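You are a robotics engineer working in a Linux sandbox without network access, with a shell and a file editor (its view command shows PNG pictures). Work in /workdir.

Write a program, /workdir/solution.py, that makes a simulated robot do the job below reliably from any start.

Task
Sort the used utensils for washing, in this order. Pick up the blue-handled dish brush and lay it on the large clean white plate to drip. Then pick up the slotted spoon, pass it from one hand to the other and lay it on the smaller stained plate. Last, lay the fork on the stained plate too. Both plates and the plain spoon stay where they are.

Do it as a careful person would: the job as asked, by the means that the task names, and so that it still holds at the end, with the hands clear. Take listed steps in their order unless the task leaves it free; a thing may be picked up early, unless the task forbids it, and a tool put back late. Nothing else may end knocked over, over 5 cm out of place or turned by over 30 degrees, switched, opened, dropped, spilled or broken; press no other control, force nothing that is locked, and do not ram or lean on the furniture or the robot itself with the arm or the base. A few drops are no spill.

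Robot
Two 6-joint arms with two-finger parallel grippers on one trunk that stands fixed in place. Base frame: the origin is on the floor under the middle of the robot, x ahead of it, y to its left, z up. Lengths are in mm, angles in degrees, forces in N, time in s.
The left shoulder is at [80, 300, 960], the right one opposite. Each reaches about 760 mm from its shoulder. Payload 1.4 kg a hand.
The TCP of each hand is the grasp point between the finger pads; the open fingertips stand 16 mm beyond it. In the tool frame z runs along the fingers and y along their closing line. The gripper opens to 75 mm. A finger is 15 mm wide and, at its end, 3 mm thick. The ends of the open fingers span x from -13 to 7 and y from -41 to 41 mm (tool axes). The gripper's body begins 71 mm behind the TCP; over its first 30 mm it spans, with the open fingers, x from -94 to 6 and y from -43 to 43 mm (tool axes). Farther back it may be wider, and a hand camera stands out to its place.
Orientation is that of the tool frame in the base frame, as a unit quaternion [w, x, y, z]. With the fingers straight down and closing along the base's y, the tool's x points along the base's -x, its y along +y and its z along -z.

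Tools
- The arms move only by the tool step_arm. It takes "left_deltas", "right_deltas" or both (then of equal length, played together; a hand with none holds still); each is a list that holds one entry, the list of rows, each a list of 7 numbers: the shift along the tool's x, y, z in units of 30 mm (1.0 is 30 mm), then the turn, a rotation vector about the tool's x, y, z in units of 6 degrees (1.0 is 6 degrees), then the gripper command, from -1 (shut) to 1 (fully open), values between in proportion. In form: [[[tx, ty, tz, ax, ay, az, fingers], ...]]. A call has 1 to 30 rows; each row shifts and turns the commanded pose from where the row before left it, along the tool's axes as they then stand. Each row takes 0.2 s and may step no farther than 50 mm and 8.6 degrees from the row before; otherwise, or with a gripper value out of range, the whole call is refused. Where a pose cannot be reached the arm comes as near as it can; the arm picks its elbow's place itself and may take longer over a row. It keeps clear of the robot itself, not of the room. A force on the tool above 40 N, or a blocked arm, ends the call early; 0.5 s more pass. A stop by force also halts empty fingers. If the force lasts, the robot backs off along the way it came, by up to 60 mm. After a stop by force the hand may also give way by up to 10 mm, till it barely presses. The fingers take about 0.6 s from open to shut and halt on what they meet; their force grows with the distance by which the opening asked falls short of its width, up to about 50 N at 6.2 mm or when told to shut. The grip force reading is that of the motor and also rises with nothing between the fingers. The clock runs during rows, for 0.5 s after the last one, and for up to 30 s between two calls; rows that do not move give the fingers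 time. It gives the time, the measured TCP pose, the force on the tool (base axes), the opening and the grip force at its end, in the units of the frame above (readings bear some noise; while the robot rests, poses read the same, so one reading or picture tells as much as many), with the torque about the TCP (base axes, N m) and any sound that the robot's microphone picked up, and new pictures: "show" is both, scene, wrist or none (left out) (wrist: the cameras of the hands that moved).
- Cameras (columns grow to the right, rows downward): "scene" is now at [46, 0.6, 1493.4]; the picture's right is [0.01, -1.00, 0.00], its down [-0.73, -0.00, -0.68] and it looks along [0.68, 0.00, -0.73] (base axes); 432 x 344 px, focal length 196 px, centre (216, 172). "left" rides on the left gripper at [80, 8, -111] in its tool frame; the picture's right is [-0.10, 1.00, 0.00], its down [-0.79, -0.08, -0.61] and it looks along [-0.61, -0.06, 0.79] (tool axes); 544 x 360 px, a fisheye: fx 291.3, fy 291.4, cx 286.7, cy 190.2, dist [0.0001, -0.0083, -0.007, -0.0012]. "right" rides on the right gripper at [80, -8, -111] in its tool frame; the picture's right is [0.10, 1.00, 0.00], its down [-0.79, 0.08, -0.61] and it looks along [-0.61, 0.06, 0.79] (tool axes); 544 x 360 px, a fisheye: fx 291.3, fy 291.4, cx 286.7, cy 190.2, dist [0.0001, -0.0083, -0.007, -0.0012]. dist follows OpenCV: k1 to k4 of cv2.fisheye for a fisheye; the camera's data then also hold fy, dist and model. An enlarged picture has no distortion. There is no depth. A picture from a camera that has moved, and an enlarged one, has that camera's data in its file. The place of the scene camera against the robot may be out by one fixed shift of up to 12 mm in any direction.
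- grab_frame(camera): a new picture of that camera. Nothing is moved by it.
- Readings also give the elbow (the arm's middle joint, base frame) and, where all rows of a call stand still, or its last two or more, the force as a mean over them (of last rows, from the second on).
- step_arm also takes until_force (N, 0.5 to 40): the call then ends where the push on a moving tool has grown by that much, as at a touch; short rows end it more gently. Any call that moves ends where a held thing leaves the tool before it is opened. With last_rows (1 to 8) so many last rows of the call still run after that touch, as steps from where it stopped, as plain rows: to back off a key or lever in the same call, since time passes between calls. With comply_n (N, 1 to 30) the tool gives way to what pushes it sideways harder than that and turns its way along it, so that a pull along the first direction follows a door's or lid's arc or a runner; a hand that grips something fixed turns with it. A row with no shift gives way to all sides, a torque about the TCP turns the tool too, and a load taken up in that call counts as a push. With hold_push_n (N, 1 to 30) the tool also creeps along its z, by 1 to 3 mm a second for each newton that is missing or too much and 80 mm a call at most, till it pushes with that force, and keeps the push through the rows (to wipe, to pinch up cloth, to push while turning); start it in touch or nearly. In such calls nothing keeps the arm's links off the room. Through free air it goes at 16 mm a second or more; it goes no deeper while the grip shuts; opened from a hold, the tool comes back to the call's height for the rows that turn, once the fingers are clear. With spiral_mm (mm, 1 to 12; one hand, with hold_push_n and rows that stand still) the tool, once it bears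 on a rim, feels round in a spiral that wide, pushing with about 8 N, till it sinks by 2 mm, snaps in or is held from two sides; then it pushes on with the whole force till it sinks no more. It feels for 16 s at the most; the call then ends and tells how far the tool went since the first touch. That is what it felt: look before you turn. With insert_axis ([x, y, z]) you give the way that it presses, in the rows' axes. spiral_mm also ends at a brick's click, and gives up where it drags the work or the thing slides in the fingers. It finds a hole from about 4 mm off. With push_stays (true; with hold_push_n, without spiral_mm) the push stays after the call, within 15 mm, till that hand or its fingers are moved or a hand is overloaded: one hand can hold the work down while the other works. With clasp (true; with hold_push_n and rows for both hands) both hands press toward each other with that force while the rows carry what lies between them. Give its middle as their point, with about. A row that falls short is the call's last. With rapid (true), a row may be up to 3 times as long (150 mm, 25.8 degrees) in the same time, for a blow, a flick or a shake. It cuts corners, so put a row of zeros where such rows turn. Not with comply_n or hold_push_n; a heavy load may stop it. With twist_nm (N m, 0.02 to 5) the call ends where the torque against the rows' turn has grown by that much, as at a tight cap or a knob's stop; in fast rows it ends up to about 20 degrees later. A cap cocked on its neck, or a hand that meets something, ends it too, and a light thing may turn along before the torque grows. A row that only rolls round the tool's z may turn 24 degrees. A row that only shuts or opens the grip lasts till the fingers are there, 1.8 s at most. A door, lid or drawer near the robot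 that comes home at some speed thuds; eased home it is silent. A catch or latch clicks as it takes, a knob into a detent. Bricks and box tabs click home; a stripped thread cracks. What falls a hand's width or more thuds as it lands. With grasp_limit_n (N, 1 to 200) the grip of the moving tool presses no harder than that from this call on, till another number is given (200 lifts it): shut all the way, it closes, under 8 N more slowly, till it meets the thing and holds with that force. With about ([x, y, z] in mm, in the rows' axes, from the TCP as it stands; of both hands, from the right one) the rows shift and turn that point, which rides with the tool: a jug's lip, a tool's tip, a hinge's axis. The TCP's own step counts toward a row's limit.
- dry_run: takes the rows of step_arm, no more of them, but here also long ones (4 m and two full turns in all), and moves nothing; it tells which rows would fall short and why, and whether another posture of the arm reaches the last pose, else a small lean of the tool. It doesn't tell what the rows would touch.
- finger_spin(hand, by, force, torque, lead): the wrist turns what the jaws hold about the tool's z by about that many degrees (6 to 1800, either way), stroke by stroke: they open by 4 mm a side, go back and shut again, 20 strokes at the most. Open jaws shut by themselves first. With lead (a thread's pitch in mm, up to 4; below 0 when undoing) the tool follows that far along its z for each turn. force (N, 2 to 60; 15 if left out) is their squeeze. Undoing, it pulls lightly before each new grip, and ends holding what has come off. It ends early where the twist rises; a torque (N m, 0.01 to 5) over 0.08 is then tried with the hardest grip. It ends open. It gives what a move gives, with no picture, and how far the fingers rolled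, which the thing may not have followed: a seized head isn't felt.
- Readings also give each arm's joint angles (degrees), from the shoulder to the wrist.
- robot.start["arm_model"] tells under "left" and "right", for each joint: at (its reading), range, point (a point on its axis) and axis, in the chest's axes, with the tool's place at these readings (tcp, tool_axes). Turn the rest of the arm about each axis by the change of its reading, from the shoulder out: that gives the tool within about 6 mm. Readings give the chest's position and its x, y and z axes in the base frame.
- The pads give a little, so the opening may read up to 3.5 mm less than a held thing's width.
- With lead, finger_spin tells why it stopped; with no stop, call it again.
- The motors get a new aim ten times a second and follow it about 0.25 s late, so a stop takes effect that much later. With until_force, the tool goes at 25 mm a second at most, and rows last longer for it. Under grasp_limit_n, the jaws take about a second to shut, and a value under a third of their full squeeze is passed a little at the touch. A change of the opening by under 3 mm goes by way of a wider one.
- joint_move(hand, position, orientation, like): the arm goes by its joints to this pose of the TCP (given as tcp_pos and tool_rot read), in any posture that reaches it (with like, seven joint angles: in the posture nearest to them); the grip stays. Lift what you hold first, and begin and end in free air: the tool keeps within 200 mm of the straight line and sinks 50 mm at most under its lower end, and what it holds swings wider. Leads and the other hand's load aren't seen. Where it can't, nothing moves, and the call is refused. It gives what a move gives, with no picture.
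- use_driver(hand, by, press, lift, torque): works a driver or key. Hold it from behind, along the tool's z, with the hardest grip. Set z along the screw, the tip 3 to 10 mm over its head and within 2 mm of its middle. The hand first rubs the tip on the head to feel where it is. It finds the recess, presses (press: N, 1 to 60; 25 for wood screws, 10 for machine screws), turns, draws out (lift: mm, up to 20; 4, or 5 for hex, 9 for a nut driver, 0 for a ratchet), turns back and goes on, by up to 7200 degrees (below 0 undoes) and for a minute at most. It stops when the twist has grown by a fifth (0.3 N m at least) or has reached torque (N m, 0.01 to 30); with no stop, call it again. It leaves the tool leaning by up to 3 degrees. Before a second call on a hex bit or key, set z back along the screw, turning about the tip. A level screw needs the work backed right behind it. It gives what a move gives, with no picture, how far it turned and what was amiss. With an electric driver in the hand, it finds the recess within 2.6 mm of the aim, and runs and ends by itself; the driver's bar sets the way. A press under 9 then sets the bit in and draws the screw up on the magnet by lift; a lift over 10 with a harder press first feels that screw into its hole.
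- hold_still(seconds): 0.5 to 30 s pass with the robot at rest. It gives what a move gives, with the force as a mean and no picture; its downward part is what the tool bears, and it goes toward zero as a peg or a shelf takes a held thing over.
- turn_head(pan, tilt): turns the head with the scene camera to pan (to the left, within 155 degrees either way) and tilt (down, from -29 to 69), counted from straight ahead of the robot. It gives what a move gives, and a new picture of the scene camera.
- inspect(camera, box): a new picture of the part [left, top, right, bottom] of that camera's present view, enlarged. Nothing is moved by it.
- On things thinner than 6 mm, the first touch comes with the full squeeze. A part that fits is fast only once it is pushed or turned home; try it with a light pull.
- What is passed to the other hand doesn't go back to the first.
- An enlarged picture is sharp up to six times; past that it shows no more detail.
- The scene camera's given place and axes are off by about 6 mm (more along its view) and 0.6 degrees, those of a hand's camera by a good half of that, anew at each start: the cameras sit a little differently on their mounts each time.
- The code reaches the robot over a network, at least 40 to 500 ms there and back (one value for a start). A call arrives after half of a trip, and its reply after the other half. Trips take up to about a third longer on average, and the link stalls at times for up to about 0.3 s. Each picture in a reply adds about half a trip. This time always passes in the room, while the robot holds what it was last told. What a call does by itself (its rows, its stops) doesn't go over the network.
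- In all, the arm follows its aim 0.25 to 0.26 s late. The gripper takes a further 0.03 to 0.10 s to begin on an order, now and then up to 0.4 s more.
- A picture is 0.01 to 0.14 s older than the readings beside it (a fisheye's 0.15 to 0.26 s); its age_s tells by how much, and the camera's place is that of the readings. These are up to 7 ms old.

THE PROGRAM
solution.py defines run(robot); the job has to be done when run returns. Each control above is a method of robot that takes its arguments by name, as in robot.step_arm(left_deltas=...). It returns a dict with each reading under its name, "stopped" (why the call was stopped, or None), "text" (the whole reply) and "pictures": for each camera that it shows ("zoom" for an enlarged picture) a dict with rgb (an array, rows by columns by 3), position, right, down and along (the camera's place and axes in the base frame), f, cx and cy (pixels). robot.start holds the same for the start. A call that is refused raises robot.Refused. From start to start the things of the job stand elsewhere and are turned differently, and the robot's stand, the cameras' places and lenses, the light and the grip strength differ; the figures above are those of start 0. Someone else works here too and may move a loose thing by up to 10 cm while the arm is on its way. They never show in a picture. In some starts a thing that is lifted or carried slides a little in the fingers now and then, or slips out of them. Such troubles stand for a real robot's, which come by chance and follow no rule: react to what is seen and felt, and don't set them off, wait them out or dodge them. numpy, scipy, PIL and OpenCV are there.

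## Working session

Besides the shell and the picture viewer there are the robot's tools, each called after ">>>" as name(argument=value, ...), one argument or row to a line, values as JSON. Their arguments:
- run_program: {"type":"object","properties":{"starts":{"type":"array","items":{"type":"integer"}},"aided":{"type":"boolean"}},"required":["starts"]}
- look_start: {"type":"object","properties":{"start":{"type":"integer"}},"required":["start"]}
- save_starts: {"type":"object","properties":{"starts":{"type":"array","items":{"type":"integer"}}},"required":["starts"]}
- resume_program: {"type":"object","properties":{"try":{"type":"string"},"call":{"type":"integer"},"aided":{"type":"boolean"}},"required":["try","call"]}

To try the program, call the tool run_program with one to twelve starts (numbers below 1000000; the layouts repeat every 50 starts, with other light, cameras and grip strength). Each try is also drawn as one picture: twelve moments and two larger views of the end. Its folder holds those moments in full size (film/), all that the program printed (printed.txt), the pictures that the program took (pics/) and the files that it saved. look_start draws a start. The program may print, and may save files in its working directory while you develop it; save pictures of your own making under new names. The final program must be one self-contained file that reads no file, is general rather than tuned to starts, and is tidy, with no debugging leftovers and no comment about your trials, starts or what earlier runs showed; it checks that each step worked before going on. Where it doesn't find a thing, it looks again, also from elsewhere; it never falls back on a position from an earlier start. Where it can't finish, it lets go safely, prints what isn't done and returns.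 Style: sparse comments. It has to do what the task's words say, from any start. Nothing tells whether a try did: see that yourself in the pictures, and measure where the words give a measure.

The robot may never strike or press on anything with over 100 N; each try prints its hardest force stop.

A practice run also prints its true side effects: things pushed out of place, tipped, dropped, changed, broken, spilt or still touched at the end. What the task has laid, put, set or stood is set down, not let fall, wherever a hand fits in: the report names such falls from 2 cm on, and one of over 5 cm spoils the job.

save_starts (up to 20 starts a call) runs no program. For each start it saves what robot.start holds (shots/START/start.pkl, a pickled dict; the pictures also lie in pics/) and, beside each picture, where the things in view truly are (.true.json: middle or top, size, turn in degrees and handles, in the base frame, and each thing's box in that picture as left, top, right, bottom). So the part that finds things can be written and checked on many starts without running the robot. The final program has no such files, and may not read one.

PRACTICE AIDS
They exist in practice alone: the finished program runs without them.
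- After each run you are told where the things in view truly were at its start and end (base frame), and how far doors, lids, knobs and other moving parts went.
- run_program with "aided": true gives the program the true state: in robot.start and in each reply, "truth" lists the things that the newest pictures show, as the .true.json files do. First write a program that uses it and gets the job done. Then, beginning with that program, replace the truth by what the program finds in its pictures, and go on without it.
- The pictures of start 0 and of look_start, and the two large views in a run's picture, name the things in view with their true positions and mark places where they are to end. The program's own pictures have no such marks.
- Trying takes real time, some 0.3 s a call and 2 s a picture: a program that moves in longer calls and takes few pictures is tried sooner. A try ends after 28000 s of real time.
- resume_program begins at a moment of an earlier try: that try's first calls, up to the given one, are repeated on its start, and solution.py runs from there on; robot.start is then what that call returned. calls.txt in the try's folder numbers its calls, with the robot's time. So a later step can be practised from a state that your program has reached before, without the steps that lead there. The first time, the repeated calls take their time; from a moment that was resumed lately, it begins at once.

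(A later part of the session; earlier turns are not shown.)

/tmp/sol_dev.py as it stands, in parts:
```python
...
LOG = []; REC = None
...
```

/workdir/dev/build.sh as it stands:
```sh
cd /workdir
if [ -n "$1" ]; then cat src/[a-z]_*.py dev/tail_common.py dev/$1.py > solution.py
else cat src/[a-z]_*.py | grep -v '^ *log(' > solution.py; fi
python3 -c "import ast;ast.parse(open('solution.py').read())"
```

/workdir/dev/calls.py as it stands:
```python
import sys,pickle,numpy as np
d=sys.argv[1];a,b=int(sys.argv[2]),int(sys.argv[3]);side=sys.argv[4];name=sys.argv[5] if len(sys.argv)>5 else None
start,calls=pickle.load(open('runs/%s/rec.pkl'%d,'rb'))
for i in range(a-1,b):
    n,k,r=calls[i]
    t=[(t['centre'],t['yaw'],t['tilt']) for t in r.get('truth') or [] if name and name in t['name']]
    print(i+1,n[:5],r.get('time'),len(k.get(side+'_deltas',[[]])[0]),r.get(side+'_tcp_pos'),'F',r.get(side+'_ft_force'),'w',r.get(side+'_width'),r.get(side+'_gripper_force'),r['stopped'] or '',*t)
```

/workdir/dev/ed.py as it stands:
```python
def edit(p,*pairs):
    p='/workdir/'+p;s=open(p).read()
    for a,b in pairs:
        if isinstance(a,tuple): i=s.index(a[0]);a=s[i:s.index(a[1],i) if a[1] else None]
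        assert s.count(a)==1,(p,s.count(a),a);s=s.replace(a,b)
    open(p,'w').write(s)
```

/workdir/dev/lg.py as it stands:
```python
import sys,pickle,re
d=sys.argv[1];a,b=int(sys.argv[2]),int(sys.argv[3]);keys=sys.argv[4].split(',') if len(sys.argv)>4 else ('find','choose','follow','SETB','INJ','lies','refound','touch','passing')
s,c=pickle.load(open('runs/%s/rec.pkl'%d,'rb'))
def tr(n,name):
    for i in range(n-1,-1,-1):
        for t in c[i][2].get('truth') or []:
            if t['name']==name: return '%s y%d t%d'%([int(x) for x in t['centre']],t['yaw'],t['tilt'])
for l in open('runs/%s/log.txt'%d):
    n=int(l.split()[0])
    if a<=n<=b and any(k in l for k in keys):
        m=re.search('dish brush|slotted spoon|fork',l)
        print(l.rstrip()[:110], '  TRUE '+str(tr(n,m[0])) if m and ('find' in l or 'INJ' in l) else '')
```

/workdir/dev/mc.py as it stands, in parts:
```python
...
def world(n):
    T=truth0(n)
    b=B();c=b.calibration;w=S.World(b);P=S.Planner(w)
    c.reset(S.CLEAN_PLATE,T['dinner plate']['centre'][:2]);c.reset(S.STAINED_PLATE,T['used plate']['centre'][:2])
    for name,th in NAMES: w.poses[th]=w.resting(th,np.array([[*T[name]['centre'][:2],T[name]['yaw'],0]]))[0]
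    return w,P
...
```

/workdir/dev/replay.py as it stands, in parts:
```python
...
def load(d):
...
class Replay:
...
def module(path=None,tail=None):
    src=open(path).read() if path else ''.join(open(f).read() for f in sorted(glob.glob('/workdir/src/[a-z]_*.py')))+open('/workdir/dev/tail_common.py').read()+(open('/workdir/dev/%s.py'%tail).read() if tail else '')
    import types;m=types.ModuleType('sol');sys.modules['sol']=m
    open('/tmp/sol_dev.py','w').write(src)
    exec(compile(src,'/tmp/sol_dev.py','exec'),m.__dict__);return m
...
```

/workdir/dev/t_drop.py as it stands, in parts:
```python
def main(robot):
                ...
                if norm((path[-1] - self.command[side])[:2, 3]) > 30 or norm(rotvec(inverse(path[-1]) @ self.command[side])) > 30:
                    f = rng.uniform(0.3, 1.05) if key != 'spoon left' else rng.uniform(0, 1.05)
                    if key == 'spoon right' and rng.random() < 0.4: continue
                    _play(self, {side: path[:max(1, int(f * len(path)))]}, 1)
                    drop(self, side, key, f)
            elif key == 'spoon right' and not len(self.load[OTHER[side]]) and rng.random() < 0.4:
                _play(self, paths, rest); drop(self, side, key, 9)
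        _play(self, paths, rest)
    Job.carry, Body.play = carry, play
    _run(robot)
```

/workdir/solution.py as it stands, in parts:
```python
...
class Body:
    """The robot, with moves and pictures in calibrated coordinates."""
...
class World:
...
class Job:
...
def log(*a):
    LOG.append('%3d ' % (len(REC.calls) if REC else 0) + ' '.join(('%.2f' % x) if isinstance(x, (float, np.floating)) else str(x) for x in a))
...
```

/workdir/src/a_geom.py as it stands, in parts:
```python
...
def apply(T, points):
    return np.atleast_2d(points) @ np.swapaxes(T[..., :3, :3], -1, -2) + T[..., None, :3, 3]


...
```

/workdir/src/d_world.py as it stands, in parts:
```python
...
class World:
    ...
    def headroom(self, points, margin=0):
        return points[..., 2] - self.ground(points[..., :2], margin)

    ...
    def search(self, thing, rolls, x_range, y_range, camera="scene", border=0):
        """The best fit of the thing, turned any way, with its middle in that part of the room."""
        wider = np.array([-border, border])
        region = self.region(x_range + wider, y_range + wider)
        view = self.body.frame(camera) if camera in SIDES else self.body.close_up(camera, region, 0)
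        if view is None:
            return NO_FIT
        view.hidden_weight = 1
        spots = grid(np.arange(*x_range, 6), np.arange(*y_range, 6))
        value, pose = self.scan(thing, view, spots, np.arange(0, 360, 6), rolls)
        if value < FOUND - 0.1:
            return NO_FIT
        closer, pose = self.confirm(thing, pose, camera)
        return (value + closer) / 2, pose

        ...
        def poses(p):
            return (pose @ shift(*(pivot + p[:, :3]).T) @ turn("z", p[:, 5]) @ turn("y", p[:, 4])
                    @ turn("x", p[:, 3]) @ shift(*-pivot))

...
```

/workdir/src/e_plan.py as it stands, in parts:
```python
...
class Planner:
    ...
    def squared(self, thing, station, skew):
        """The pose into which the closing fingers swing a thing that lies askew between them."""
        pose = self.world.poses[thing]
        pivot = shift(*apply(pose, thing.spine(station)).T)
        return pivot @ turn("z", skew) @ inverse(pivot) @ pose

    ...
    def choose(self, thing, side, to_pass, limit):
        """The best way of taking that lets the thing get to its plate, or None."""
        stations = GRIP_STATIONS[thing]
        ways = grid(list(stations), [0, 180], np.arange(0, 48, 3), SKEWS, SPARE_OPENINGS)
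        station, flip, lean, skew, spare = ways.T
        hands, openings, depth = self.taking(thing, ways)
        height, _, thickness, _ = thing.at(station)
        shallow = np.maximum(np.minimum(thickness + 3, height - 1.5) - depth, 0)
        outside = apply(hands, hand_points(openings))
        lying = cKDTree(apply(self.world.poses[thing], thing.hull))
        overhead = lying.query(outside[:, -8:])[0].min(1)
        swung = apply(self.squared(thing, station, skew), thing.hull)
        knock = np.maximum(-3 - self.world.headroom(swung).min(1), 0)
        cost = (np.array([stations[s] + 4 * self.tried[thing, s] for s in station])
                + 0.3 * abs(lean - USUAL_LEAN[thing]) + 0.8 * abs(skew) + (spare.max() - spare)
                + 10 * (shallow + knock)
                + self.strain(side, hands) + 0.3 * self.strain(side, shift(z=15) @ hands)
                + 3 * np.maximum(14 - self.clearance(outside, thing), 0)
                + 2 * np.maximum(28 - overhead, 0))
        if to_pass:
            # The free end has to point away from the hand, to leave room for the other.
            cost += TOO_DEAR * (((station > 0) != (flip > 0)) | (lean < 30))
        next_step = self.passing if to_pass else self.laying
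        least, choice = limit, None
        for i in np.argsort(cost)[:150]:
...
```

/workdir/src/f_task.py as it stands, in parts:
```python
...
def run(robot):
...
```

```bash
cd /workdir/dev; python3 - <<'E'
from ed import edit
edit('src/e_plan.py',
 ('''        lying = cKDTree(apply(self.world.poses[thing], thing.hull))
        overhead = lying.query(outside[:, -8:])[0].min(1)
        swung = apply(self.squared(thing, station, skew), thing.hull)
        knock = np.maximum(-3 - self.world.headroom(swung).min(1), 0)
''','''        lying = apply(self.world.poses[thing], thing.hull)
        overhead = cKDTree(lying).query(outside[:, -8:])[0].min(1)
        swung = apply(self.squared(thing, station, skew), thing.hull)
        sunk = self.world.headroom(lying).min() - self.world.headroom(swung).min(1)
'''),
 ('+ 10 * (shallow + knock)\n','+ 10 * shallow + 10 * np.maximum(sunk - 3, 0)\n'))
edit('src/d_world.py',('with its middle in that part of the room.','with its middle within those ranges.'))
E
cd ..; cat > /tmp/r1.py <<'E'
import sys;sys.path.insert(0,'/workdir/dev')
from replay import *
S=module(tail='t_drop')
r=Replay('runs/'+sys.argv[1],int(sys.argv[2]))
try: S.run(r)
except End as e: print(e)
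print('\n'.join(l for l in S.LOG[-int(sys.argv[3]):] if 'rim' not in l))
E
python3 /tmp/r1.py 020_start20 71 8; sed -n 1,40p dev/mc.py; echo; cat dev/mc2.py
```

```text
Starting over with the dish brush: injected
end
 60 hold right 19.60 18.15
 60 laying 2.43 [ 599.9 -401.4  890.7] 170.00
 63  ! INJECT dish brush 0.63 [ 598.6 -268.   985.1]
 63 SETBACK dish brush: injected
 70 find dish brush 0.71 -0.27
 70 lies_on dish brush 153.05
 70 choose dish brush right [-60. 180.  42. -28.  26.] 55.57
import sys,time;sys.path.insert(0,'/workdir/dev')
from replay import *
S=module()
class B(S.Body):
    def __init__(s): s.calibration=S.Calibration();s.calibration.x[s.calibration.index['counter']]=868
NAMES=(('dish brush',S.BRUSH),('slotted spoon',S.SPOON),('fork',S.FORK))
def world(n):
    T=truth0(n)
    b=B();c=b.calibration;w=S.World(b);P=S.Planner(w)
    c.reset(S.CLEAN_PLATE,T['dinner plate']['centre'][:2]);c.reset(S.STAINED_PLATE,T['used plate']['centre'][:2])
    for name,th in NAMES: w.poses[th]=w.resting(th,np.array([[*T[name]['centre'][:2],T[name]['yaw'],0]]))[0]
    return w,P
def cost(P,th,side):
    S.LOG.clear()
    for sd in (side,S.OTHER[side]):
        c=P.choose(th,sd,th is S.SPOON,150);c=None if c is None else [c]
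        if c: return float(S.LOG[-1].split()[-1])+(200 if sd!=side else 0),c[0]
    return 999,None
def free(w,P,th,pose):
    pts=S.apply(pose,th.hull)
    if P.clearance(pts[None],th)[0]<8: return False
    return all((S.norm(pts[:,:2]-w.calibration.centre(p))>p.radius).all() for p in S.PLATES)
if __name__=='__main__':
    rng=np.random.default_rng(int(sys.argv[1]));bad=0;tot=0
    for n in range(40):
        out=[]
        for name,th in NAMES:
            w,P=world(n);side='left' if th is S.FORK else 'right'
            for _,o in NAMES:
                if o is th: break
                w.poses.pop(o)
            p0=w.poses[th];out.append('%s %.0f'%(name[:4],cost(P,th,side)[0]))
            for k in range(3):
                for _ in range(200):
                    a=rng.uniform(0,6.28);d=rng.uniform(55,100);yaw=S.heading(p0)+rng.uniform(-20,20)
                    pl=np.array([[p0[0,3]+d*np.cos(a),p0[1,3]+d*np.sin(a),yaw,0]])
                    pose=w.resting(th,pl)[0]
                    if free(w,P,th,pose): break
                else: continue
                w.poses[th]=pose;c,way=cost(P,th,side);tot+=1

import sys,time;sys.path.insert(0,'/workdir/dev')
from mc import *
rng=np.random.default_rng(int(sys.argv[1]));res=[]
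for n in range(int(sys.argv[2]),int(sys.argv[3])):
    for name,th,side,tp in (('brush',S.BRUSH,'right',False),('spoonR',S.SPOON,'right',True),('spoonL',S.SPOON,'left',False),('fork',S.FORK,'left',False)):
        for k in range(2):
            w,P=world(n);plate=S.TARGET[th];c=w.calibration.centre(plate);p0=w.poses[th]
            if th is not S.BRUSH: w.poses[S.BRUSH]=w.resting(S.BRUSH,np.array([[*w.calibration.centre(S.CLEAN_PLATE),0,0]]))[0]
            if th is S.FORK: w.poses[S.SPOON]=w.resting(S.SPOON,np.array([[*(c+[5,-17]),170,0]]))[0]
            u=(p0[:2,3]-c);u/=np.linalg.norm(u);r=rng.uniform(0.3,1.25)*plate.radius
            if tp: r=rng.uniform(0.9,1.5)*plate.radius
            yaw=S.heading(p0)+rng.uniform(-25,25) if name!='spoonL' else S.heading(p0)+rng.uniform(0,80)
            if name=='spoonR': yaw=S.heading(p0)+rng.uniform(0,90)
            pl=np.array([[*(c+u*r+rng.normal(size=2)*15),yaw,0]])
            w.poses[th]=w.resting(th,pl)[0];t=time.time()
            out=None
            for sd in ((side,) if name=='spoonL' else (side,S.OTHER[side])):
                S.LOG.clear();ch=P.choose(th,sd,tp,150);ch=None if ch is None else [ch]
                if ch: out=(sd,ch[0],float(S.LOG[-1].split()[-1]),P.taking(th,ch[0][None])[2][0]);break
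            res.append(out[2] if out else 999)
            if not out or out[2]>45 or out[0]!=side: print(n,name,'r/R %.2f'%(np.linalg.norm(pl[0,:2]-c)/plate.radius),pl[0,:3].round(),out,'%.1fs'%(time.time()-t),flush=True)
print(np.percentile(res,[25,50,75,90,95]),(np.array(res)>900).mean())
```

```bash
cd /workdir; python3 - <<'E'
s=open('dev/t_drop.py').read()
s=s.replace("    Job.carry, Body.play = carry, play\n","""    Job.carry, Body.play = carry, play
    _find, blind = World.find, set()
    def find(self, thing, upset=False):
        if upset and thing not in blind and rng.random() < 0.4:
            blind.add(thing); log(' ! BLIND', thing.name); return False
        return _find(self, thing, upset)
    World.find = find
""")
open('dev/t_drop.py','w').write(s)
E
sh dev/build.sh t_drop; cp solution.py dev/sol_021.py
```

```text
(no output)
```

>>> run_program(
  starts=[20,2,31,53,64,77,85,106],
  aided=true,
)

```text
start 20: the program ran to its end; ended at 1080 s after 576 calls; force stops 0; side effects: fork was dropped, not set down; fork was let fall 5 cm into its place; picture: runs/021_start20/film.png
truly, at the start (base frame, mm): dish brush middle [533.0, -97.0, 888.0], turned -169.0 degrees; dinner plate middle [601.0, -403.0, 880.0], turned 103.0 degrees; slotted spoon middle [516.0, 42.0, 878.0], turned 11.0 degrees; used plate middle [592.0, 231.0, 878.0], turned -16.0 degrees; fork middle [496.0, 405.0, 878.0], turned 16.0 degrees; top bench drawer unit drawer middle [618.0, 250.0, 744.0], slid to 0.0 (shut 0.0, open 475.0); second bench drawer unit drawer middle [618.0, 250.0, 609.0], slid to 0.0 (shut 0.0, open 475.0); left bench cupboard door middle [419.0, -183.0, 491.0], turned to 0.0 degrees (shut 0.0, open 108.0); right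 bench cupboard door middle [419.0, -467.0, 491.0], turned to 0.0 degrees (shut 0.0, open 108.0)
truly, at the end (base frame, mm): dish brush middle [598.0, -404.0, 908.0], turned 170.0 degrees; dinner plate middle [601.0, -403.0, 880.0], turned 103.0 degrees; slotted spoon middle [597.0, 209.0, 889.0], turned 169.0 degrees; used plate middle [592.0, 230.0, 878.0], turned -16.0 degrees; fork middle [579.0, 323.0, 878.0], turned 10.0 degrees
truly, parts that move: top bench drawer unit drawer slides from 0 (shut) to 475 (open) mm: 0 at the start, 0 to 0 on the way, 0 at the end; second bench drawer unit drawer slides from 0 (shut) to 475 (open) mm: 0 at the start, 0 to 0 on the way, 0 at the end; left bench cupboard door turns from 0 (shut) to 108 (open) degrees: 0 at the start, 0 to 0 on the way, 0 at the end; right bench cupboard door turns from 0 (shut) to 108 (open) degrees: 0 at the start, 0 to 0 on the way, 0 at the end; red stop button slides from 0 (shut) to 4 (open) mm: -0 at the start, -0 to -0 on the way, -0 at the end; green wash button slides from 0 (shut) to 4 (open) mm: -0 at the start, -0 to -0 on the way, -0 at the end; belt switch turns from 0 (shut) to 50 (open) degrees: 0 at the start, 0 to 0 on the way, 0 at the end; third bench drawer unit drawer slides from 0 (shut) to 475 (open) mm: 0 at the start, 0 to 0 on the way, 0 at the end
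Starting over with the dish brush: injected
Starting over with the dish brush: injected
Starting over with the slotted spoon: injected
Starting over with the slotted spoon: injected
Starting over with the slotted spoon: injected
Starting over with the fork: injected
Starting over with the fork: injected
Starting over with the fork: the fork is not where it was seen
Starting over with the fork: the fork is not to be seen
Starting over with the fork: the fork is not where it was seen

start 2: the program ran to its end; ended at 734 s after 414 calls; force stops 0; side effects: none; picture: runs/021_start2/film.png
truly, at the start (base frame, mm): dish brush middle [626.0, -130.0, 888.0], turned 0.0 degrees; dinner plate middle [563.0, -374.0, 880.0], turned -48.0 degrees; slotted spoon middle [574.0, 27.0, 878.0], turned 167.0 degrees; used plate middle [540.0, 199.0, 878.0], turned 83.0 degrees; fork middle [507.0, 354.0, 878.0], turned -179.0 degrees; top bench drawer unit drawer middle [568.0, 200.0, 744.0], slid to 0.0 (shut 0.0, open 475.0)
truly, at the end (base frame, mm): dish brush middle [564.0, -372.0, 908.0], turned -6.0 degrees; dinner plate middle [563.0, -374.0, 880.0], turned -48.0 degrees; slotted spoon middle [543.0, 182.0, 890.0], turned -16.0 degrees; used plate middle [540.0, 198.0, 878.0], turned 83.0 degrees; fork middle [547.0, 217.0, 887.0], turned 167.0 degrees
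truly, parts that move: top bench drawer unit drawer slides from 0 (shut) to 475 (open) mm: 0 at the start, 0 to 0 on the way, 0 at the end; second bench drawer unit drawer slides from 0 (shut) to 475 (open) mm: 0 at the start, 0 to 0 on the way, 0 at the end; red stop button slides from 0 (shut) to 4 (open) mm: -0 at the start, -0 to -0 on the way, -0 at the end; green wash button slides from 0 (shut) to 4 (open) mm: -0 at the start, -0 to -0 on the way, -0 at the end; belt switch turns from 0 (shut) to 50 (open) degrees: 0 at the start, 0 to 0 on the way, 0 at the end; left bench cupboard door turns from 0 (shut) to 108 (open) degrees: 0 at the start, 0 to 0 on the way, 0 at the end; third bench drawer unit drawer slides from 0 (shut) to 475 (open) mm: 0 at the start, 0 to 0 on the way, 0 at the end; main switch turns from 0 (shut) to 90 (open) degrees: 0 at the start, 0 to 0 on the way, 0 at the end
Starting over with the dish brush: the dish brush is not where it was seen
Starting over with the dish brush: injected
Starting over with the dish brush: injected
Starting over with the slotted spoon: injected
Starting over with the slotted spoon: injected
Starting over with the slotted spoon: injected
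Starting over with the fork: injected
Starting over with the fork: injected

start 31: the program ran to its end; ended at 631 s after 420 calls; force stops 0; side effects: used plate was pushed out of place; fork was let fall 4 cm into its place; picture: runs/021_start31/film.png
truly, at the start (base frame, mm): dish brush middle [574.0, -211.0, 888.0], turned 155.0 degrees; dinner plate middle [470.0, -472.0, 880.0], turned -170.0 degrees; slotted spoon middle [528.0, -89.0, 878.0], turned 178.0 degrees; used plate middle [446.0, 117.0, 878.0], turned -2.0 degrees; fork middle [471.0, 430.0, 878.0], turned 24.0 degrees; top bench drawer unit drawer middle [568.0, 200.0, 744.0], slid to 0.0 (shut 0.0, open 475.0)
truly, at the end (base frame, mm): dish brush middle [470.0, -471.0, 908.0], turned 158.0 degrees; dinner plate middle [470.0, -471.0, 880.0], turned -170.0 degrees; slotted spoon middle [516.0, 318.0, 889.0], turned 0.0 degrees; used plate middle [505.0, 330.0, 878.0], turned -13.0 degrees; fork middle [502.0, 353.0, 887.0], turned 11.0 degrees
truly, parts that move: top bench drawer unit drawer slides from 0 (shut) to 475 (open) mm: 0 at the start, 0 to 0 on the way, 0 at the end; second bench drawer unit drawer slides from 0 (shut) to 475 (open) mm: 0 at the start, 0 to 0 on the way, 0 at the end; left bench cupboard door turns from 0 (shut) to 108 (open) degrees: 0 at the start, 0 to 0 on the way, 0 at the end; right bench cupboard door turns from 0 (shut) to 108 (open) degrees: 0 at the start, 0 to 0 on the way, 0 at the end; third bench drawer unit drawer slides from 0 (shut) to 475 (open) mm: 0 at the start, 0 to 0 on the way, 0 at the end; belt switch turns from 0 (shut) to 50 (open) degrees: 0 at the start, 0 to 0 on the way, 0 at the end; green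 wash button slides from 0 (shut) to 4 (open) mm: -0 at the start, -0 to -0 on the way, -0 at the end; main switch turns from 0 (shut) to 90 (open) degrees: 0 at the start, 0 to 0 on the way, 0 at the end
Starting over with the dish brush: injected
Starting over with the dish brush: injected
Starting over with the slotted spoon: injected
Starting over with the slotted spoon: injected
Starting over with the slotted spoon: injected
Starting over with the slotted spoon: the stained plate is out of reach
Starting over with the fork: the left hand does not hold the fork
Starting over with the fork: injected

start 53: the program ran to its end; ended at 767 s after 374 calls; force stops 0; side effects: none; picture: runs/021_start53/film.png
truly, at the start (base frame, mm): dish brush middle [616.0, -160.0, 888.0], turned 4.0 degrees; dinner plate middle [508.0, -385.0, 880.0], turned 96.0 degrees; slotted spoon middle [648.0, -38.0, 878.0], turned -4.0 degrees; used plate middle [631.0, 148.0, 878.0], turned -81.0 degrees; fork middle [505.0, 319.0, 878.0], turned -14.0 degrees; top bench drawer unit drawer middle [668.0, 200.0, 744.0], slid to 0.0 (shut 0.0, open 475.0); left bench cupboard door middle [469.0, -233.0, 491.0], turned to 0.0 degrees (shut 0.0, open 108.0)
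truly, at the end (base frame, mm): dish brush middle [524.0, -373.0, 897.0], turned -11.0 degrees; dinner plate middle [508.0, -385.0, 880.0], turned 96.0 degrees; slotted spoon middle [624.0, 133.0, 890.0], turned 161.0 degrees; used plate middle [634.0, 149.0, 878.0], turned -80.0 degrees; fork middle [646.0, 169.0, 887.0], turned -19.0 degrees
truly, parts that move: top bench drawer unit drawer slides from 0 (shut) to 475 (open) mm: 0 at the start, 0 to 0 on the way, 0 at the end; left bench cupboard door turns from 0 (shut) to 108 (open) degrees: 0 at the start, 0 to 0 on the way, 0 at the end; second bench drawer unit drawer slides from 0 (shut) to 475 (open) mm: 0 at the start, 0 to 0 on the way, 0 at the end; red stop button slides from 0 (shut) to 4 (open) mm: -0 at the start, -0 to -0 on the way, -0 at the end; right bench cupboard door turns from 0 (shut) to 108 (open) degrees: 0 at the start, 0 to 0 on the way, 0 at the end; third bench drawer unit drawer slides from 0 (shut) to 475 (open) mm: 0 at the start, 0 to 0 on the way, 0 at the end; green wash button slides from 0 (shut) to 4 (open) mm: -0 at the start, -0 to -0 on the way, -0 at the end; belt switch turns from 0 (shut) to 50 (open) degrees: 0 at the start, 0 to 0 on the way, 0 at the end
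Starting over with the dish brush: injected
Starting over with the dish brush: injected
Starting over with the dish brush: the dish brush is not where it was seen
Starting over with the slotted spoon: injected
Starting over with the slotted spoon: injected
Starting over with the fork: injected
Starting over with the fork: injected

start 64: the program ran to its end; ended at 639 s after 387 calls; force stops 0; side effects: dish brush was let fall 5 cm into its place; picture: runs/021_start64/film.png
truly, at the start (base frame, mm): dish brush middle [550.0, -126.0, 888.0], turned 0.0 degrees; dinner plate middle [563.0, -362.0, 880.0], turned 47.0 degrees; slotted spoon middle [468.0, -17.0, 878.0], turned -18.0 degrees; used plate middle [467.0, 167.0, 878.0], turned -12.0 degrees; fork middle [422.0, 419.0, 878.0], turned 20.0 degrees; top bench drawer unit drawer middle [618.0, 150.0, 744.0], slid to 0.0 (shut 0.0, open 475.0); left bench cupboard door middle [419.0, -283.0, 491.0], turned to 0.0 degrees (shut 0.0, open 108.0); second bench drawer unit drawer middle [618.0, 150.0, 609.0], slid to 0.0 (shut 0.0, open 475.0)
truly, at the end (base frame, mm): dish brush middle [567.0, -362.0, 908.0], turned -5.0 degrees; dinner plate middle [563.0, -362.0, 880.0], turned 47.0 degrees; slotted spoon middle [459.0, 153.0, 890.0], turned 161.0 degrees; used plate middle [467.0, 167.0, 878.0], turned -12.0 degrees; fork middle [481.0, 190.0, 887.0], turned -20.0 degrees
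truly, parts that move: top bench drawer unit drawer slides from 0 (shut) to 475 (open) mm: 0 at the start, 0 to 0 on the way, 0 at the end; left bench cupboard door turns from 0 (shut) to 108 (open) degrees: 0 at the start, 0 to 0 on the way, 0 at the end; second bench drawer unit drawer slides from 0 (shut) to 475 (open) mm: 0 at the start, 0 to 0 on the way, 0 at the end; third bench drawer unit drawer slides from 0 (shut) to 475 (open) mm: 0 at the start, 0 to 0 on the way, 0 at the end
Starting over with the dish brush: injected
Starting over with the dish brush: injected
Starting over with the slotted spoon: injected
Starting over with the slotted spoon: injected
Starting over with the slotted spoon: injected
Starting over with the fork: stopped in row 8 (left hand): the held thing left the tool; the commanded pose is now the measured one
Starting over with the fork: the fork is not to be seen
Starting over with the fork: injected
Starting over with the fork: injected

start 77: the program ran to its end; ended at 666 s after 383 calls; force stops 0; side effects: fork was let fall 5 cm into its place; picture: runs/021_start77/film.png
truly, at the start (base frame, mm): dish brush middle [600.0, -96.0, 888.0], turned -179.0 degrees; dinner plate middle [565.0, -307.0, 880.0], turned 166.0 degrees; slotted spoon middle [609.0, 14.0, 878.0], turned 162.0 degrees; used plate middle [511.0, 206.0, 878.0], turned -172.0 degrees; fork middle [442.0, 414.0, 878.0], turned 116.0 degrees; top bench drawer unit drawer middle [618.0, 250.0, 744.0], slid to 0.0 (shut 0.0, open 475.0); second bench drawer unit drawer middle [618.0, 250.0, 609.0], slid to 0.0 (shut 0.0, open 475.0); left bench cupboard door middle [419.0, -183.0, 491.0], turned to 0.0 degrees (shut 0.0, open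 108.0); right bench cupboard door middle [419.0, -467.0, 491.0], turned to 0.0 degrees (shut 0.0, open 108.0)
truly, at the end (base frame, mm): dish brush middle [556.0, -307.0, 908.0], turned -179.0 degrees; dinner plate middle [565.0, -307.0, 880.0], turned 166.0 degrees; slotted spoon middle [503.0, 193.0, 889.0], turned -9.0 degrees; used plate middle [511.0, 206.0, 878.0], turned -172.0 degrees; fork middle [514.0, 238.0, 888.0], turned 178.0 degrees
truly, parts that move: top bench drawer unit drawer slides from 0 (shut) to 475 (open) mm: 0 at the start, 0 to 0 on the way, 0 at the end; second bench drawer unit drawer slides from 0 (shut) to 475 (open) mm: 0 at the start, 0 to 0 on the way, 0 at the end; left bench cupboard door turns from 0 (shut) to 108 (open) degrees: 0 at the start, 0 to 0 on the way, 0 at the end; right bench cupboard door turns from 0 (shut) to 108 (open) degrees: 0 at the start, 0 to 0 on the way, 0 at the end; third bench drawer unit drawer slides from 0 (shut) to 475 (open) mm: 0 at the start, 0 to 0 on the way, 0 at the end; red stop button slides from 0 (shut) to 4 (open) mm: -0 at the start, -0 to -0 on the way, -0 at the end; green wash button slides from 0 (shut) to 4 (open) mm: -0 at the start, -0 to -0 on the way, -0 at the end
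Starting over with the dish brush: injected
Starting over with the slotted spoon: the slotted spoon is not where it was seen
Starting over with the slotted spoon: injected
Starting over with the slotted spoon: injected
Starting over with the slotted spoon: injected
Starting over with the fork: stopped in row 2 (left hand): the held thing left the tool; the commanded pose is now the measured one
Starting over with the fork: injected
Starting over with the fork: injected

start 85: the program ran to its end; ended at 1296 s after 679 calls; force stops 0; side effects: slotted spoon was let fall 5 cm into its place; fork was let fall 4 cm into its place; picture: runs/021_start85/film.png
truly, at the start (base frame, mm): dish brush middle [627.0, -130.0, 888.0], turned 0.0 degrees; dinner plate middle [545.0, -361.0, 880.0], turned -101.0 degrees; slotted spoon middle [647.0, -40.0, 878.0], turned 0.0 degrees; used plate middle [546.0, 183.0, 878.0], turned -86.0 degrees; fork middle [563.0, 432.0, 878.0], turned 87.0 degrees; top bench drawer unit drawer middle [568.0, 200.0, 744.0], slid to 0.0 (shut 0.0, open 475.0)
truly, at the end (base frame, mm): dish brush middle [553.0, -362.0, 908.0], turned -5.0 degrees; dinner plate middle [545.0, -361.0, 880.0], turned -101.0 degrees; slotted spoon middle [551.0, 172.0, 889.0], turned 163.0 degrees; used plate middle [548.0, 190.0, 878.0], turned -83.0 degrees; fork middle [576.0, 283.0, 878.0], turned 158.0 degrees
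truly, parts that move: top bench drawer unit drawer slides from 0 (shut) to 475 (open) mm: 0 at the start, 0 to 0 on the way, 0 at the end; second bench drawer unit drawer slides from 0 (shut) to 475 (open) mm: 0 at the start, 0 to 0 on the way, 0 at the end; red stop button slides from 0 (shut) to 4 (open) mm: -0 at the start, -0 to -0 on the way, -0 at the end; green wash button slides from 0 (shut) to 4 (open) mm: -0 at the start, -0 to -0 on the way, -0 at the end; belt switch turns from 0 (shut) to 50 (open) degrees: 0 at the start, 0 to 0 on the way, 0 at the end; third bench drawer unit drawer slides from 0 (shut) to 475 (open) mm: 0 at the start, 0 to 0 on the way, 0 at the end; main switch turns from 0 (shut) to 90 (open) degrees: 0 at the start, 0 to 0 on the way, 0 at the end
Starting over with the dish brush: injected
Starting over with the dish brush: injected
Starting over with the slotted spoon: injected
Starting over with the slotted spoon: injected
Starting over with the slotted spoon: injected
Starting over with the fork: injected
Starting over with the fork: stopped in row 1 (left hand): the held thing left the tool; the commanded pose is now the measured one
Starting over with the fork: injected
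Starting over with the fork: the left hand does not hold the fork
Starting over with the fork: the fork is not where it was seen
Starting over with the fork: the fork is not where it was seen
Starting over with the fork: the fork is not where it was seen
Starting over with the fork: the fork is not where it was seen
Starting over with the fork: the fork is not where it was seen
Starting over with the fork: the fork is not where it was seen
Starting over with the fork: the fork is not where it was seen
Starting over with the fork: the fork is not where it was seen
Not done: laying the fork on the stained plate

start 106: the program ran to its end; ended at 781 s after 383 calls; force stops 0; side effects: none; picture: runs/021_start106/film.png
truly, at the start (base frame, mm): dish brush middle [632.0, -130.0, 888.0], turned 0.0 degrees; dinner plate middle [519.0, -359.0, 880.0], turned -152.0 degrees; slotted spoon middle [652.0, -40.0, 878.0], turned 0.0 degrees; used plate middle [543.0, 171.0, 878.0], turned -63.0 degrees; fork middle [512.0, 411.0, 878.0], turned 131.0 degrees; top bench drawer unit drawer middle [568.0, 200.0, 744.0], slid to 0.0 (shut 0.0, open 475.0)
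truly, at the end (base frame, mm): dish brush middle [522.0, -359.0, 908.0], turned -10.0 degrees; dinner plate middle [519.0, -359.0, 880.0], turned -152.0 degrees; slotted spoon middle [540.0, 158.0, 891.0], turned 167.0 degrees; used plate middle [545.0, 173.0, 878.0], turned -60.0 degrees; fork middle [519.0, 199.0, 890.0], turned 171.0 degrees
truly, parts that move: top bench drawer unit drawer slides from 0 (shut) to 475 (open) mm: 0 at the start, 0 to 0 on the way, 0 at the end; second bench drawer unit drawer slides from 0 (shut) to 475 (open) mm: 0 at the start, 0 to 0 on the way, 0 at the end; red stop button slides from 0 (shut) to 4 (open) mm: -0 at the start, -0 to -0 on the way, -0 at the end; green wash button slides from 0 (shut) to 4 (open) mm: -0 at the start, -0 to -0 on the way, -0 at the end; belt switch turns from 0 (shut) to 50 (open) degrees: 0 at the start, 0 to 0 on the way, 0 at the end; main switch turns from 0 (shut) to 90 (open) degrees: 0 at the start, 0 to 0 on the way, 0 at the end; third bench drawer unit drawer slides from 0 (shut) to 475 (open) mm: 0 at the start, 0 to 0 on the way, 0 at the end
Starting over with the dish brush: the dish brush is not where it was seen
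Starting over with the dish brush: injected
Starting over with the slotted spoon: injected
Starting over with the slotted spoon: injected
Starting over with the slotted spoon: injected
Starting over with the fork: injected
Starting over with the fork: injected
```

```bash
cd /workdir; cat > dev/track.py <<'E'
import pickle,sys
s,c=pickle.load(open('runs/%s/rec.pkl'%sys.argv[1],'rb'))
last=None
for i,(n,k,r) in enumerate(c):
    for t in r.get('truth') or []:
        if t['name']==sys.argv[2]:
            v=[round(x) for x in t['centre']],round(t['yaw']),round(t['tilt'])
            if last is None or max(abs(a-b) for a,b in zip(v[0],last[0]))>2 or abs(v[2]-last[2])>1: print(i+1,n,r.get('time'),v);last=v
E
python3 dev/track.py 021_start31 'used plate'; python3 dev/lg.py 021_start31 150 330 find,choose,follow,SETB,INJ,refound,laying,touch,BLIND,in_air | cut -c1-140 | tail -48
```

```text
1 step_arm 3.0 ([446, 117, 878], -2, 0)
214 step_arm 349.4 ([502, 111, 878], -22, 0)
246 step_arm 398.6 ([520, 185, 878], -11, 0)
253 step_arm 403.1 ([519, 261, 878], -5, 0)
260 step_arm 407.3 ([506, 338, 880], -7, 2)
267 step_arm 411.1 ([506, 338, 878], -7, 0)
329 step_arm 491.9 ([502, 335, 881], -13, 3)
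330 step_arm 493.7 ([504, 331, 879], -13, 2)
331 step_arm 495.3 ([504, 331, 878], -14, 0)
159 choose slotted spoon right [ 22. 180.  39.   0.  26.] 6.59 
162 follow slotted spoon 0.66 [-1.9  0.6  0.1] -0.54 
164 follow slotted spoon 0.58 [0.3 0.3 0. ] -0.78 
170 touch True [ 1.2  0.6 -0.6] 
177 in_air slotted spoon 0.81 [-1.  -1.2 -1.6  0.8 -0.6 -0.4] 
181 in_air slotted spoon 0.72 [ 1.3 -1.  -0.1  1.6 -1.2 -0.1] 
183 in_air slotted spoon 0.61 [-2.8  0.   0.9 -1.6  0.  -1. ] 
191 in_air slotted spoon 0.80 [-2.1 -4.   1.5  3.  -2.3 -0.1] 
191 laying 2.42 [439.7 102.9 881.5] -25.00 
194  ! INJECT spoon left 0.56 [415.   71.6 940.9] 
194 SETBACK slotted spoon: injected 
201 find slotted spoon 0.71 -1.05   TRUE [448, 8, 890] y-42 t15
201 choose slotted spoon left [-42.   0.  42.   0.  26.] 20.52 
204 follow slotted spoon 0.48 [-9.1  2.6  1.7] -3.35 
213 touch True [ 6.2 -3.4 -9.6] 
216 laying 8.41 [432.5 106.3 881.3] -25.00 
219  ! INJECT spoon left 0.32 [422.  44. 949.] 
219 SETBACK slotted spoon: injected 
226 plate refound stained plate [56.3 -5.3] 
228 find slotted spoon 0.66 -0.59   TRUE [452, 17, 878] y-28 t0
228 choose slotted spoon left [-74.   0.  45.   0.  14.] 34.12 
231 follow slotted spoon 0.59 [ 4.2 -0.8  0.6] -1.35 
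233 follow slotted spoon 0.61 [-3.5  1.2  0. ] -1.40 
242 touch True [ 1.2  0.  -1.5] 
245 laying 1.25 [498.6  95.9 881.9] -25.00 
250 plate refound stained plate [17.8 73. ] 
252 in_air slotted spoon 0.58 [ 0.1 -0.4 -1.3  1.9 17.7  0.2] 
252 laying 28.29 [510.9 169.7 882. ] -15.00 
257 plate refound stained plate [-1.  75.8] 
259 in_air slotted spoon 0.60 [ 7.9  1.3 -3.3  1.9 14.1  0.9] 
259 laying 103.03 [511.6 242.7 882.8] -5.00 
264 plate refound stained plate [-12.   79.1] 
266 in_air slotted spoon 0.54 [ 4.8 -0.6  2.1 -3.4 23.5 -2.2] 
266 laying 236.69 [498.2 317.6 881.9] 15.00 
266 SETBACK slotted spoon: the stained plate is out of reach 
273 find slotted spoon 0.68 -1.12   TRUE [477, 226, 878] y-10 t0
273 choose slotted spoon left [-74.   0.  39.   0.  26.] 23.80 
276 follow slotted spoon 0.61 [-3.2  1.4  0.4] -1.52 
278 follow slotted spoon 0.64 [-2.1  0.4  0. ] -0.17 
284 touch True [ 1.3 -1.1 -1.9] 
287 laying 1.53 [509.  320.2 883. ] 0.00 
292 in_air slotted spoon 0.78 [ 2.2 -1.1 -1.   1.2  1.3  0.4] 
303 lay touch [11.5  0.2 -5.9] 
309 find slotted spoon 0.78 -1.12   TRUE [521, 324, 890] y6 t3
321 find fork 0.47 0.00   TRUE [471, 430, 878] y24 t0
321 choose fork left [-10.   0.  21.   0.  26.] 15.97 
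324 follow fork 0.46 [ 3.1  9.7 -2.9] 1.64 
329 SETBACK fork: the left hand does not hold the fork 
```

```bash
cd /workdir; python3 dev/calls.py 021_start31 204 216 left 'spoon' | cut -c1-150; cat dev/droop.py; python3 dev/droop.py 017 2>&1 | tail -20 | cut -c1-200
```

```text
204 grab_ None 0 None F None w None None  ([448.0, 8.0, 890.0], -42.0, 15)
205 step_ 339.2 6 [421.0, 40.3, 917.1] F [0.4, -0.2, 2.0] w 40.9 0.1  ([448.0, 8.0, 890.0], -42.0, 15)
206 step_ 340.5 4 [422.4, 38.9, 899.4] F [0.1, 0.2, 1.0] w 40.9 0.2  ([448.0, 8.0, 890.0], -42.0, 15)
207 step_ 341.6 2 [421.9, 39.3, 896.4] F [0.6, -0.1, 2.5] w 40.9 0.1  ([448.0, 8.0, 890.0], -42.0, 15)
208 step_ 342.6 2 [421.5, 39.4, 893.0] F [0.4, -0.5, 1.4] w 40.9 0.1  ([448.0, 8.0, 890.0], -42.0, 15)
209 step_ 343.6 2 [421.7, 38.9, 888.7] F [0.1, 0.2, 1.8] w 40.9 0.1  ([448.0, 8.0, 890.0], -42.0, 15)
210 step_ 344.7 2 [422.1, 38.8, 886.3] F [0.1, 1.0, 1.7] w 40.9 0.0  ([448.0, 8.0, 890.0], -42.0, 15)
211 step_ 345.7 2 [423.4, 37.7, 885.8] F [0.9, 0.6, 2.8] w 40.9 0.0  ([448.0, 7.0, 890.0], -42.0, 15)
212 step_ 346.7 2 [424.7, 37.2, 885.3] F [-0.5, 0.1, 4.1] w 40.9 0.3  ([450.0, 7.0, 890.0], -43.0, 15)
213 step_ 347.7 2 [426.0, 36.0, 885.0] F [-2.8, 1.8, 5.1] w 40.9 0.1  ([452.0, 6.0, 890.0], -43.0, 15)
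214 step_ 349.4 5 [431.8, 27.4, 891.4] F [-1.0, 0.6, 3.0] w 2.3 52.0  ([456.0, -6.0, 892.0], -40.0, 90)
215 step_ 351.8 9 [428.1, 28.8, 921.5] F [1.1, 0.7, -1.0] w 2.3 52.3  ([452.0, -3.0, 919.0], -40.0, 89)
216 step_ 353.2 4 [427.9, 29.1, 929.9] F [0.5, 0.8, -2.4] w 2.3 52.1  ([452.0, -3.0, 927.0], -40.0, 89)
import sys,glob,pickle,re,numpy as np
R={}
for pat in sys.argv[1:]:
  for d in sorted(glob.glob('runs/%s_*'%pat),key=lambda d:int(d.split('start')[1])):
    try: s,c=pickle.load(open(d+'/rec.pkl','rb'));L=open(d+'/log.txt').read().split('\n')
    except Exception: continue
    def tr(n,name):
        for t in c[n-1][2].get('truth') or []:
            if t['name']==name: return t
    cur=None
    for l in L:
        m=re.match(r'\s*(\d+) choose (dish brush|slotted spoon|fork) (\w+) \[(.*)\]',l)
        if m: cur=(m[2],m[3],[float(x) for x in m[4].split()]);holds=0;continue
        m=re.match(r'\s*(\d+) hold (\w+) ([\d.]+) ([\d.]+)',l)
        if m and cur:
            holds+=1;n=int(m[1])
            if holds==1: t0=tr(n,cur[0])
            if holds==2 and float(m[3])>2:
                a=tr(n,cur[0]);b=tr(n+1,cur[0])
                if a and b and t0 and t0['tilt']<2: R.setdefault(cur[0],[]).append((d[5:],n,cur[2][0],cur[2][1],cur[2][2],float(m[3])-float(m[4]),a['tilt'],a['foot_top_z'][0]-868,b['tilt'],b['foot_top_z'][0]-868))
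for k,v in R.items():
    print(k,len(v),'tilt',np.percentile([x[6] for x in v],[50,80,95,100]),'foot lift',np.percentile([x[7] for x in v],[0,5,20,50,100]),'foot after',np.percentile([x[9] for x in v],[0,5,20,50,100]))
    for x in sorted(v,key=lambda x:min(x[7],x[9]))[:9]: print('   %s @%d st %d flip %d lean %d dw %.1f | tilt %d foot %d | tilt %d foot %d'%x)
fork 10 tilt [1. 2. 2. 2.] foot lift [52.  52.  52.8 55.5 58. ] foot after [39.   42.15 46.   54.   57.  ]
   017_start82 @152 st -25 flip 0 lean 42 dw 0.2 | tilt 0 foot 58 | tilt 6 foot 39
   017_start63 @183 st -25 flip 0 lean 21 dw 0.6 | tilt 1 foot 52 | tilt 5 foot 46
   017_start83 @147 st -25 flip 0 lean 21 dw 0.9 | tilt 2 foot 57 | tilt 5 foot 46
   017_start80 @148 st -25 flip 180 lean 27 dw 1.8 | tilt 1 foot 52 | tilt 2 foot 51
   017_start74 @219 st -25 flip 180 lean 21 dw 0.9 | tilt 1 foot 53 | tilt 2 foot 53
   017_start73 @151 st -25 flip 0 lean 21 dw -0.3 | tilt 2 foot 54 | tilt 4 foot 56
   017_start78 @205 st -25 flip 180 lean 21 dw 1.5 | tilt 1 foot 55 | tilt 3 foot 55
   017_start81 @162 st -25 flip 0 lean 21 dw -0.3 | tilt 2 foot 56 | tilt 3 foot 55
   017_start67 @179 st -25 flip 0 lean 21 dw 1.0 | tilt 1 foot 58 | tilt 5 foot 57
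dish brush 11 tilt [1.  1.  1.5 2. ] foot lift [43.  44.5 47.  51.  56. ] foot after [ 0. 17. 35. 39. 42.]
   017_start67 @58 st 0 flip 180 lean 15 dw 1.8 | tilt 1 foot 51 | tilt 0 foot 0
   017_start80 @60 st 0 flip 0 lean 36 dw -0.3 | tilt 0 foot 50 | tilt 2 foot 34
   017_start73 @59 st 0 flip 0 lean 36 dw -0.4 | tilt 0 foot 47 | tilt 1 foot 35
   017_start81 @57 st 0 flip 180 lean 24 dw 1.6 | tilt 1 foot 43 | tilt 2 foot 37
   017_start72 @57 st 0 flip 0 lean 15 dw 0.5 | tilt 0 foot 53 | tilt 1 foot 38
   017_start71 @59 st 0 flip 0 lean 15 dw -0.0 | tilt 1 foot 56 | tilt 1 foot 39
   017_start69 @58 st 0 flip 0 lean 30 dw -1.4 | tilt 2 foot 52 | tilt 2 foot 40
   017_start82 @59 st 0 flip 0 lean 36 dw -0.2 | tilt 1 foot 51 | tilt 2 foot 41
   017_start83 @57 st 0 flip 180 lean 15 dw 1.9 | tilt 1 foot 50 | tilt 2 foot 41
```

```bash
cd /workdir; python3 - <<'E'
import glob,re,numpy as np
for name in ('dish brush','slotted spoon','fork'):
    rows=[]
    for f in sorted(glob.glob('runs/01[2-9]_*/log.txt')+glob.glob('runs/02*/log.txt')):
        for l in open(f):
            if 'in_air '+name in l:
                v=float(l.split(name)[1].split()[0]);p=[float(x) for x in l.split('[')[1].split(']')[0].split()]
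                rows.append((f.split('/')[1],int(l.split()[0]),v,*p))
    P=np.array([r[2:] for r in rows]);print(name,len(rows),'pitch pct',np.percentile(abs(P[:,5]),[50,90,97]),'score pct',np.percentile(P[:,0],[1,5,50]))
    for r in rows:
        if abs(r[7])>5.5: print('  ',*r)
E
```

```text
dish brush 68 pitch pct [1.4   2.85  5.297] score pct [0.4967 0.52   0.68  ]
   017_start67 89 0.65 4.9 -1.4 -2.0 1.3 -6.6 -1.7
   021_start53 138 0.65 4.2 7.4 -0.1 -3.9 8.6 2.4
slotted spoon 342 pitch pct [1.1   3.19  4.954] score pct [0.4723 0.57   0.705 ]
   019_start9 228 0.22 2.3 -1.9 -1.5 2.5 -11.5 -5.4
   020_start51 216 0.78 -0.1 4.0 -2.8 -0.8 -6.7 1.7
   021_start31 252 0.58 0.1 -0.4 -1.3 1.9 17.7 0.2
   021_start31 259 0.6 7.9 1.3 -3.3 1.9 14.1 0.9
   021_start31 266 0.54 4.8 -0.6 2.1 -3.4 23.5 -2.2
   021_start64 191 0.78 -1.9 1.0 -1.6 -0.4 -6.0 1.3
fork 64 pitch pct [2.05  6.84  8.799] score pct [0.3263 0.58   0.7   ]
   012_start3 176 0.61 -16.6 -1.5 -2.2 -1.6 13.9 2.1
   012_start3 180 0.58 -3.5 -0.6 1.0 -2.0 8.7 2.5
   012_start5 155 0.62 -3.7 -1.5 -0.5 -1.0 8.2 1.1
   012_start8 171 0.63 1.8 1.8 0.2 0.7 6.7 -1.2
   013_start27 147 0.71 5.0 0.7 -0.1 -2.0 -7.9 2.2
   017_start67 183 0.62 2.0 -1.8 -0.7 0.6 6.4 2.0
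   017_start69 156 0.63 -2.0 -0.7 -1.8 -0.7 8.0 0.3
   017_start73 155 0.61 -7.8 -3.1 0.2 -0.3 9.6 0.1
   017_start74 223 0.76 4.8 1.0 -1.3 -1.1 -6.7 1.9
   017_start80 152 0.7 9.7 2.3 -0.4 -0.8 -6.9 2.1
   019_start26 305 0.56 -3.6 0.8 0.4 0.5 5.9 0.7
   021_start20 445 0.33 10.1 -0.8 -0.9 1.2 -6.1 0.6
```

```bash
cd /workdir; python3 dev/calls.py 021_start31 242 254 left 'spoon' | grep step_ | cut -c1-150; python3 dev/calls.py 021_start31 284 290 left 'spoon' | grep step_ | cut -c1-150; echo; python3 dev/track.py 021_start20 fork | tail -12;  python3 dev/lg.py 021_start20 380 600 find,choose,follow,SETB,INJ,refound,lies,touch,BLIND | cut -c1-130 | tail -32
```

```text
242 step_ 391.1 2 [384.4, 58.4, 877.8] F [-1.9, -0.4, 5.3] w 35.9 0.0  ([452.0, 17.0, 878.0], -28.0, 0)
243 step_ 392.9 5 [385.4, 58.4, 877.7] F [-0.9, 0.1, 3.5] w 21.0 52.2  ([455.0, 19.0, 878.0], -27.0, 1)
244 step_ 395.1 8 [378.5, 63.2, 911.0] F [0.6, -1.5, -3.9] w 21.0 51.7  ([446.0, 23.0, 893.0], -28.0, 13)
245 step_ 396.5 4 [379.3, 62.4, 921.0] F [-0.8, -0.1, -3.6] w 20.9 52.4  ([446.0, 22.0, 896.0], -28.0, 18)
246 step_ 398.6 7 [420.0, 126.3, 931.9] F [-3.6, -0.6, -1.7] w 20.9 52.2  ([487.0, 91.0, 901.0], -25.0, 23)
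253 step_ 403.1 8 [423.7, 188.1, 925.4] F [3.6, -2.0, -0.9] w 20.8 52.3  ([497.0, 163.0, 900.0], -17.0, 22)
284 step_ 435.8 2 [394.1, 241.8, 879.2] F [-1.7, -0.3, 7.5] w 47.6 0.1  ([477.0, 226.0, 878.0], -10.0, 0)
285 step_ 437.8 5 [395.9, 241.2, 879.1] F [-1.3, 0.0, 4.1] w 19.9 52.1  ([477.0, 224.0, 878.0], -11.0, 0)
286 step_ 439.9 8 [390.9, 241.3, 919.3] F [0.0, 0.3, -2.3] w 19.9 52.0  ([472.0, 225.0, 913.0], -11.0, 3)
287 step_ 441.3 4 [390.6, 241.5, 928.4] F [-0.1, -0.1, -2.8] w 19.9 51.8  ([471.0, 225.0, 922.0], -11.0, 3)
288 step_ 443.4 7 [425.0, 318.5, 931.3] F [-3.8, -0.7, -1.1] w 19.9 51.5  ([506.0, 320.0, 921.0], 1.0, 6)

1 step_arm 1.8 ([496, 405, 878], 16, 0)
283 step_arm 499.9 ([493, 405, 918], 16, 1)
284 step_arm 501.1 ([493, 405, 925], 16, 1)
285 step_arm 502.7 ([536, 374, 950], 8, 1)
286 step_arm 504.5 ([530, 408, 876], 31, 103)
332 step_arm 599.6 ([531, 407, 878], 31, 89)
333 step_arm 602.0 ([528, 408, 907], 31, 93)
334 step_arm 603.1 ([529, 408, 915], 31, 93)
335 step_arm 605.1 ([567, 362, 942], 18, 93)
336 step_arm 606.9 ([579, 323, 878], 10, 0)
397 find fork 0.39 -6.25   TRUE [579, 323, 878] y10 t0
397 SETBACK fork: the fork is not to be seen 
408 find fork 0.37 7.68   TRUE [579, 323, 878] y10 t0
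427 find fork 0.43 3.20   TRUE [579, 323, 878] y10 t0
427 lies_on fork 20.57 
427 choose fork left [-10.   0.  21.   0.  26.] 14.32 
430 follow fork 0.52 [-0.3  0.6  0.2] -2.88 
432 follow fork 0.39 [-2.   1.3  0.3] 1.03 
439 touch True [ 0.6  0.5 -1.7] 
452 lay touch [ 6.1  1.3 -1.6] 
467 find fork 0.58 0.00   TRUE [579, 323, 878] y10 t0
467 lies_on fork 29.60 
469 find dish brush 0.69 -3.27   TRUE [598, -404, 908] y170 t2
469 lies_on dish brush 5.89 
473 find slotted spoon 0.61 0.00   TRUE [609, 253, 890] y164 t7
473 lies_on slotted spoon 26.81 
484 find fork 0.39 0.00   TRUE [579, 323, 878] y10 t0
503 find fork 0.47 5.22   TRUE [579, 323, 878] y10 t0
503 lies_on fork 100.12 
503 choose fork left [10.  0. 33.  0. 26.] 17.76 
506 follow fork 0.52 [ 40.  -75.5  -0.5] -30.02 
506 SETBACK fork: the fork is not where it was seen 
520 find fork 0.36 8.06   TRUE [579, 323, 878] y10 t0
539 find fork 0.42 -176.75   TRUE [579, 323, 878] y10 t0
539 lies_on fork 29.15 
539 choose fork left [ 10. 180.  21.   0.  26.] 21.17 
542 follow fork 0.44 [ 3.1 -2.1  0. ] -0.93 
548 touch True [-1.5  0.3 -1.9] 
561 lay touch [ 1.8 -1.5 -1.6] 
576 find fork 0.57 0.00   TRUE [579, 323, 878] y10 t0
576 lies_on fork 24.62 
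```

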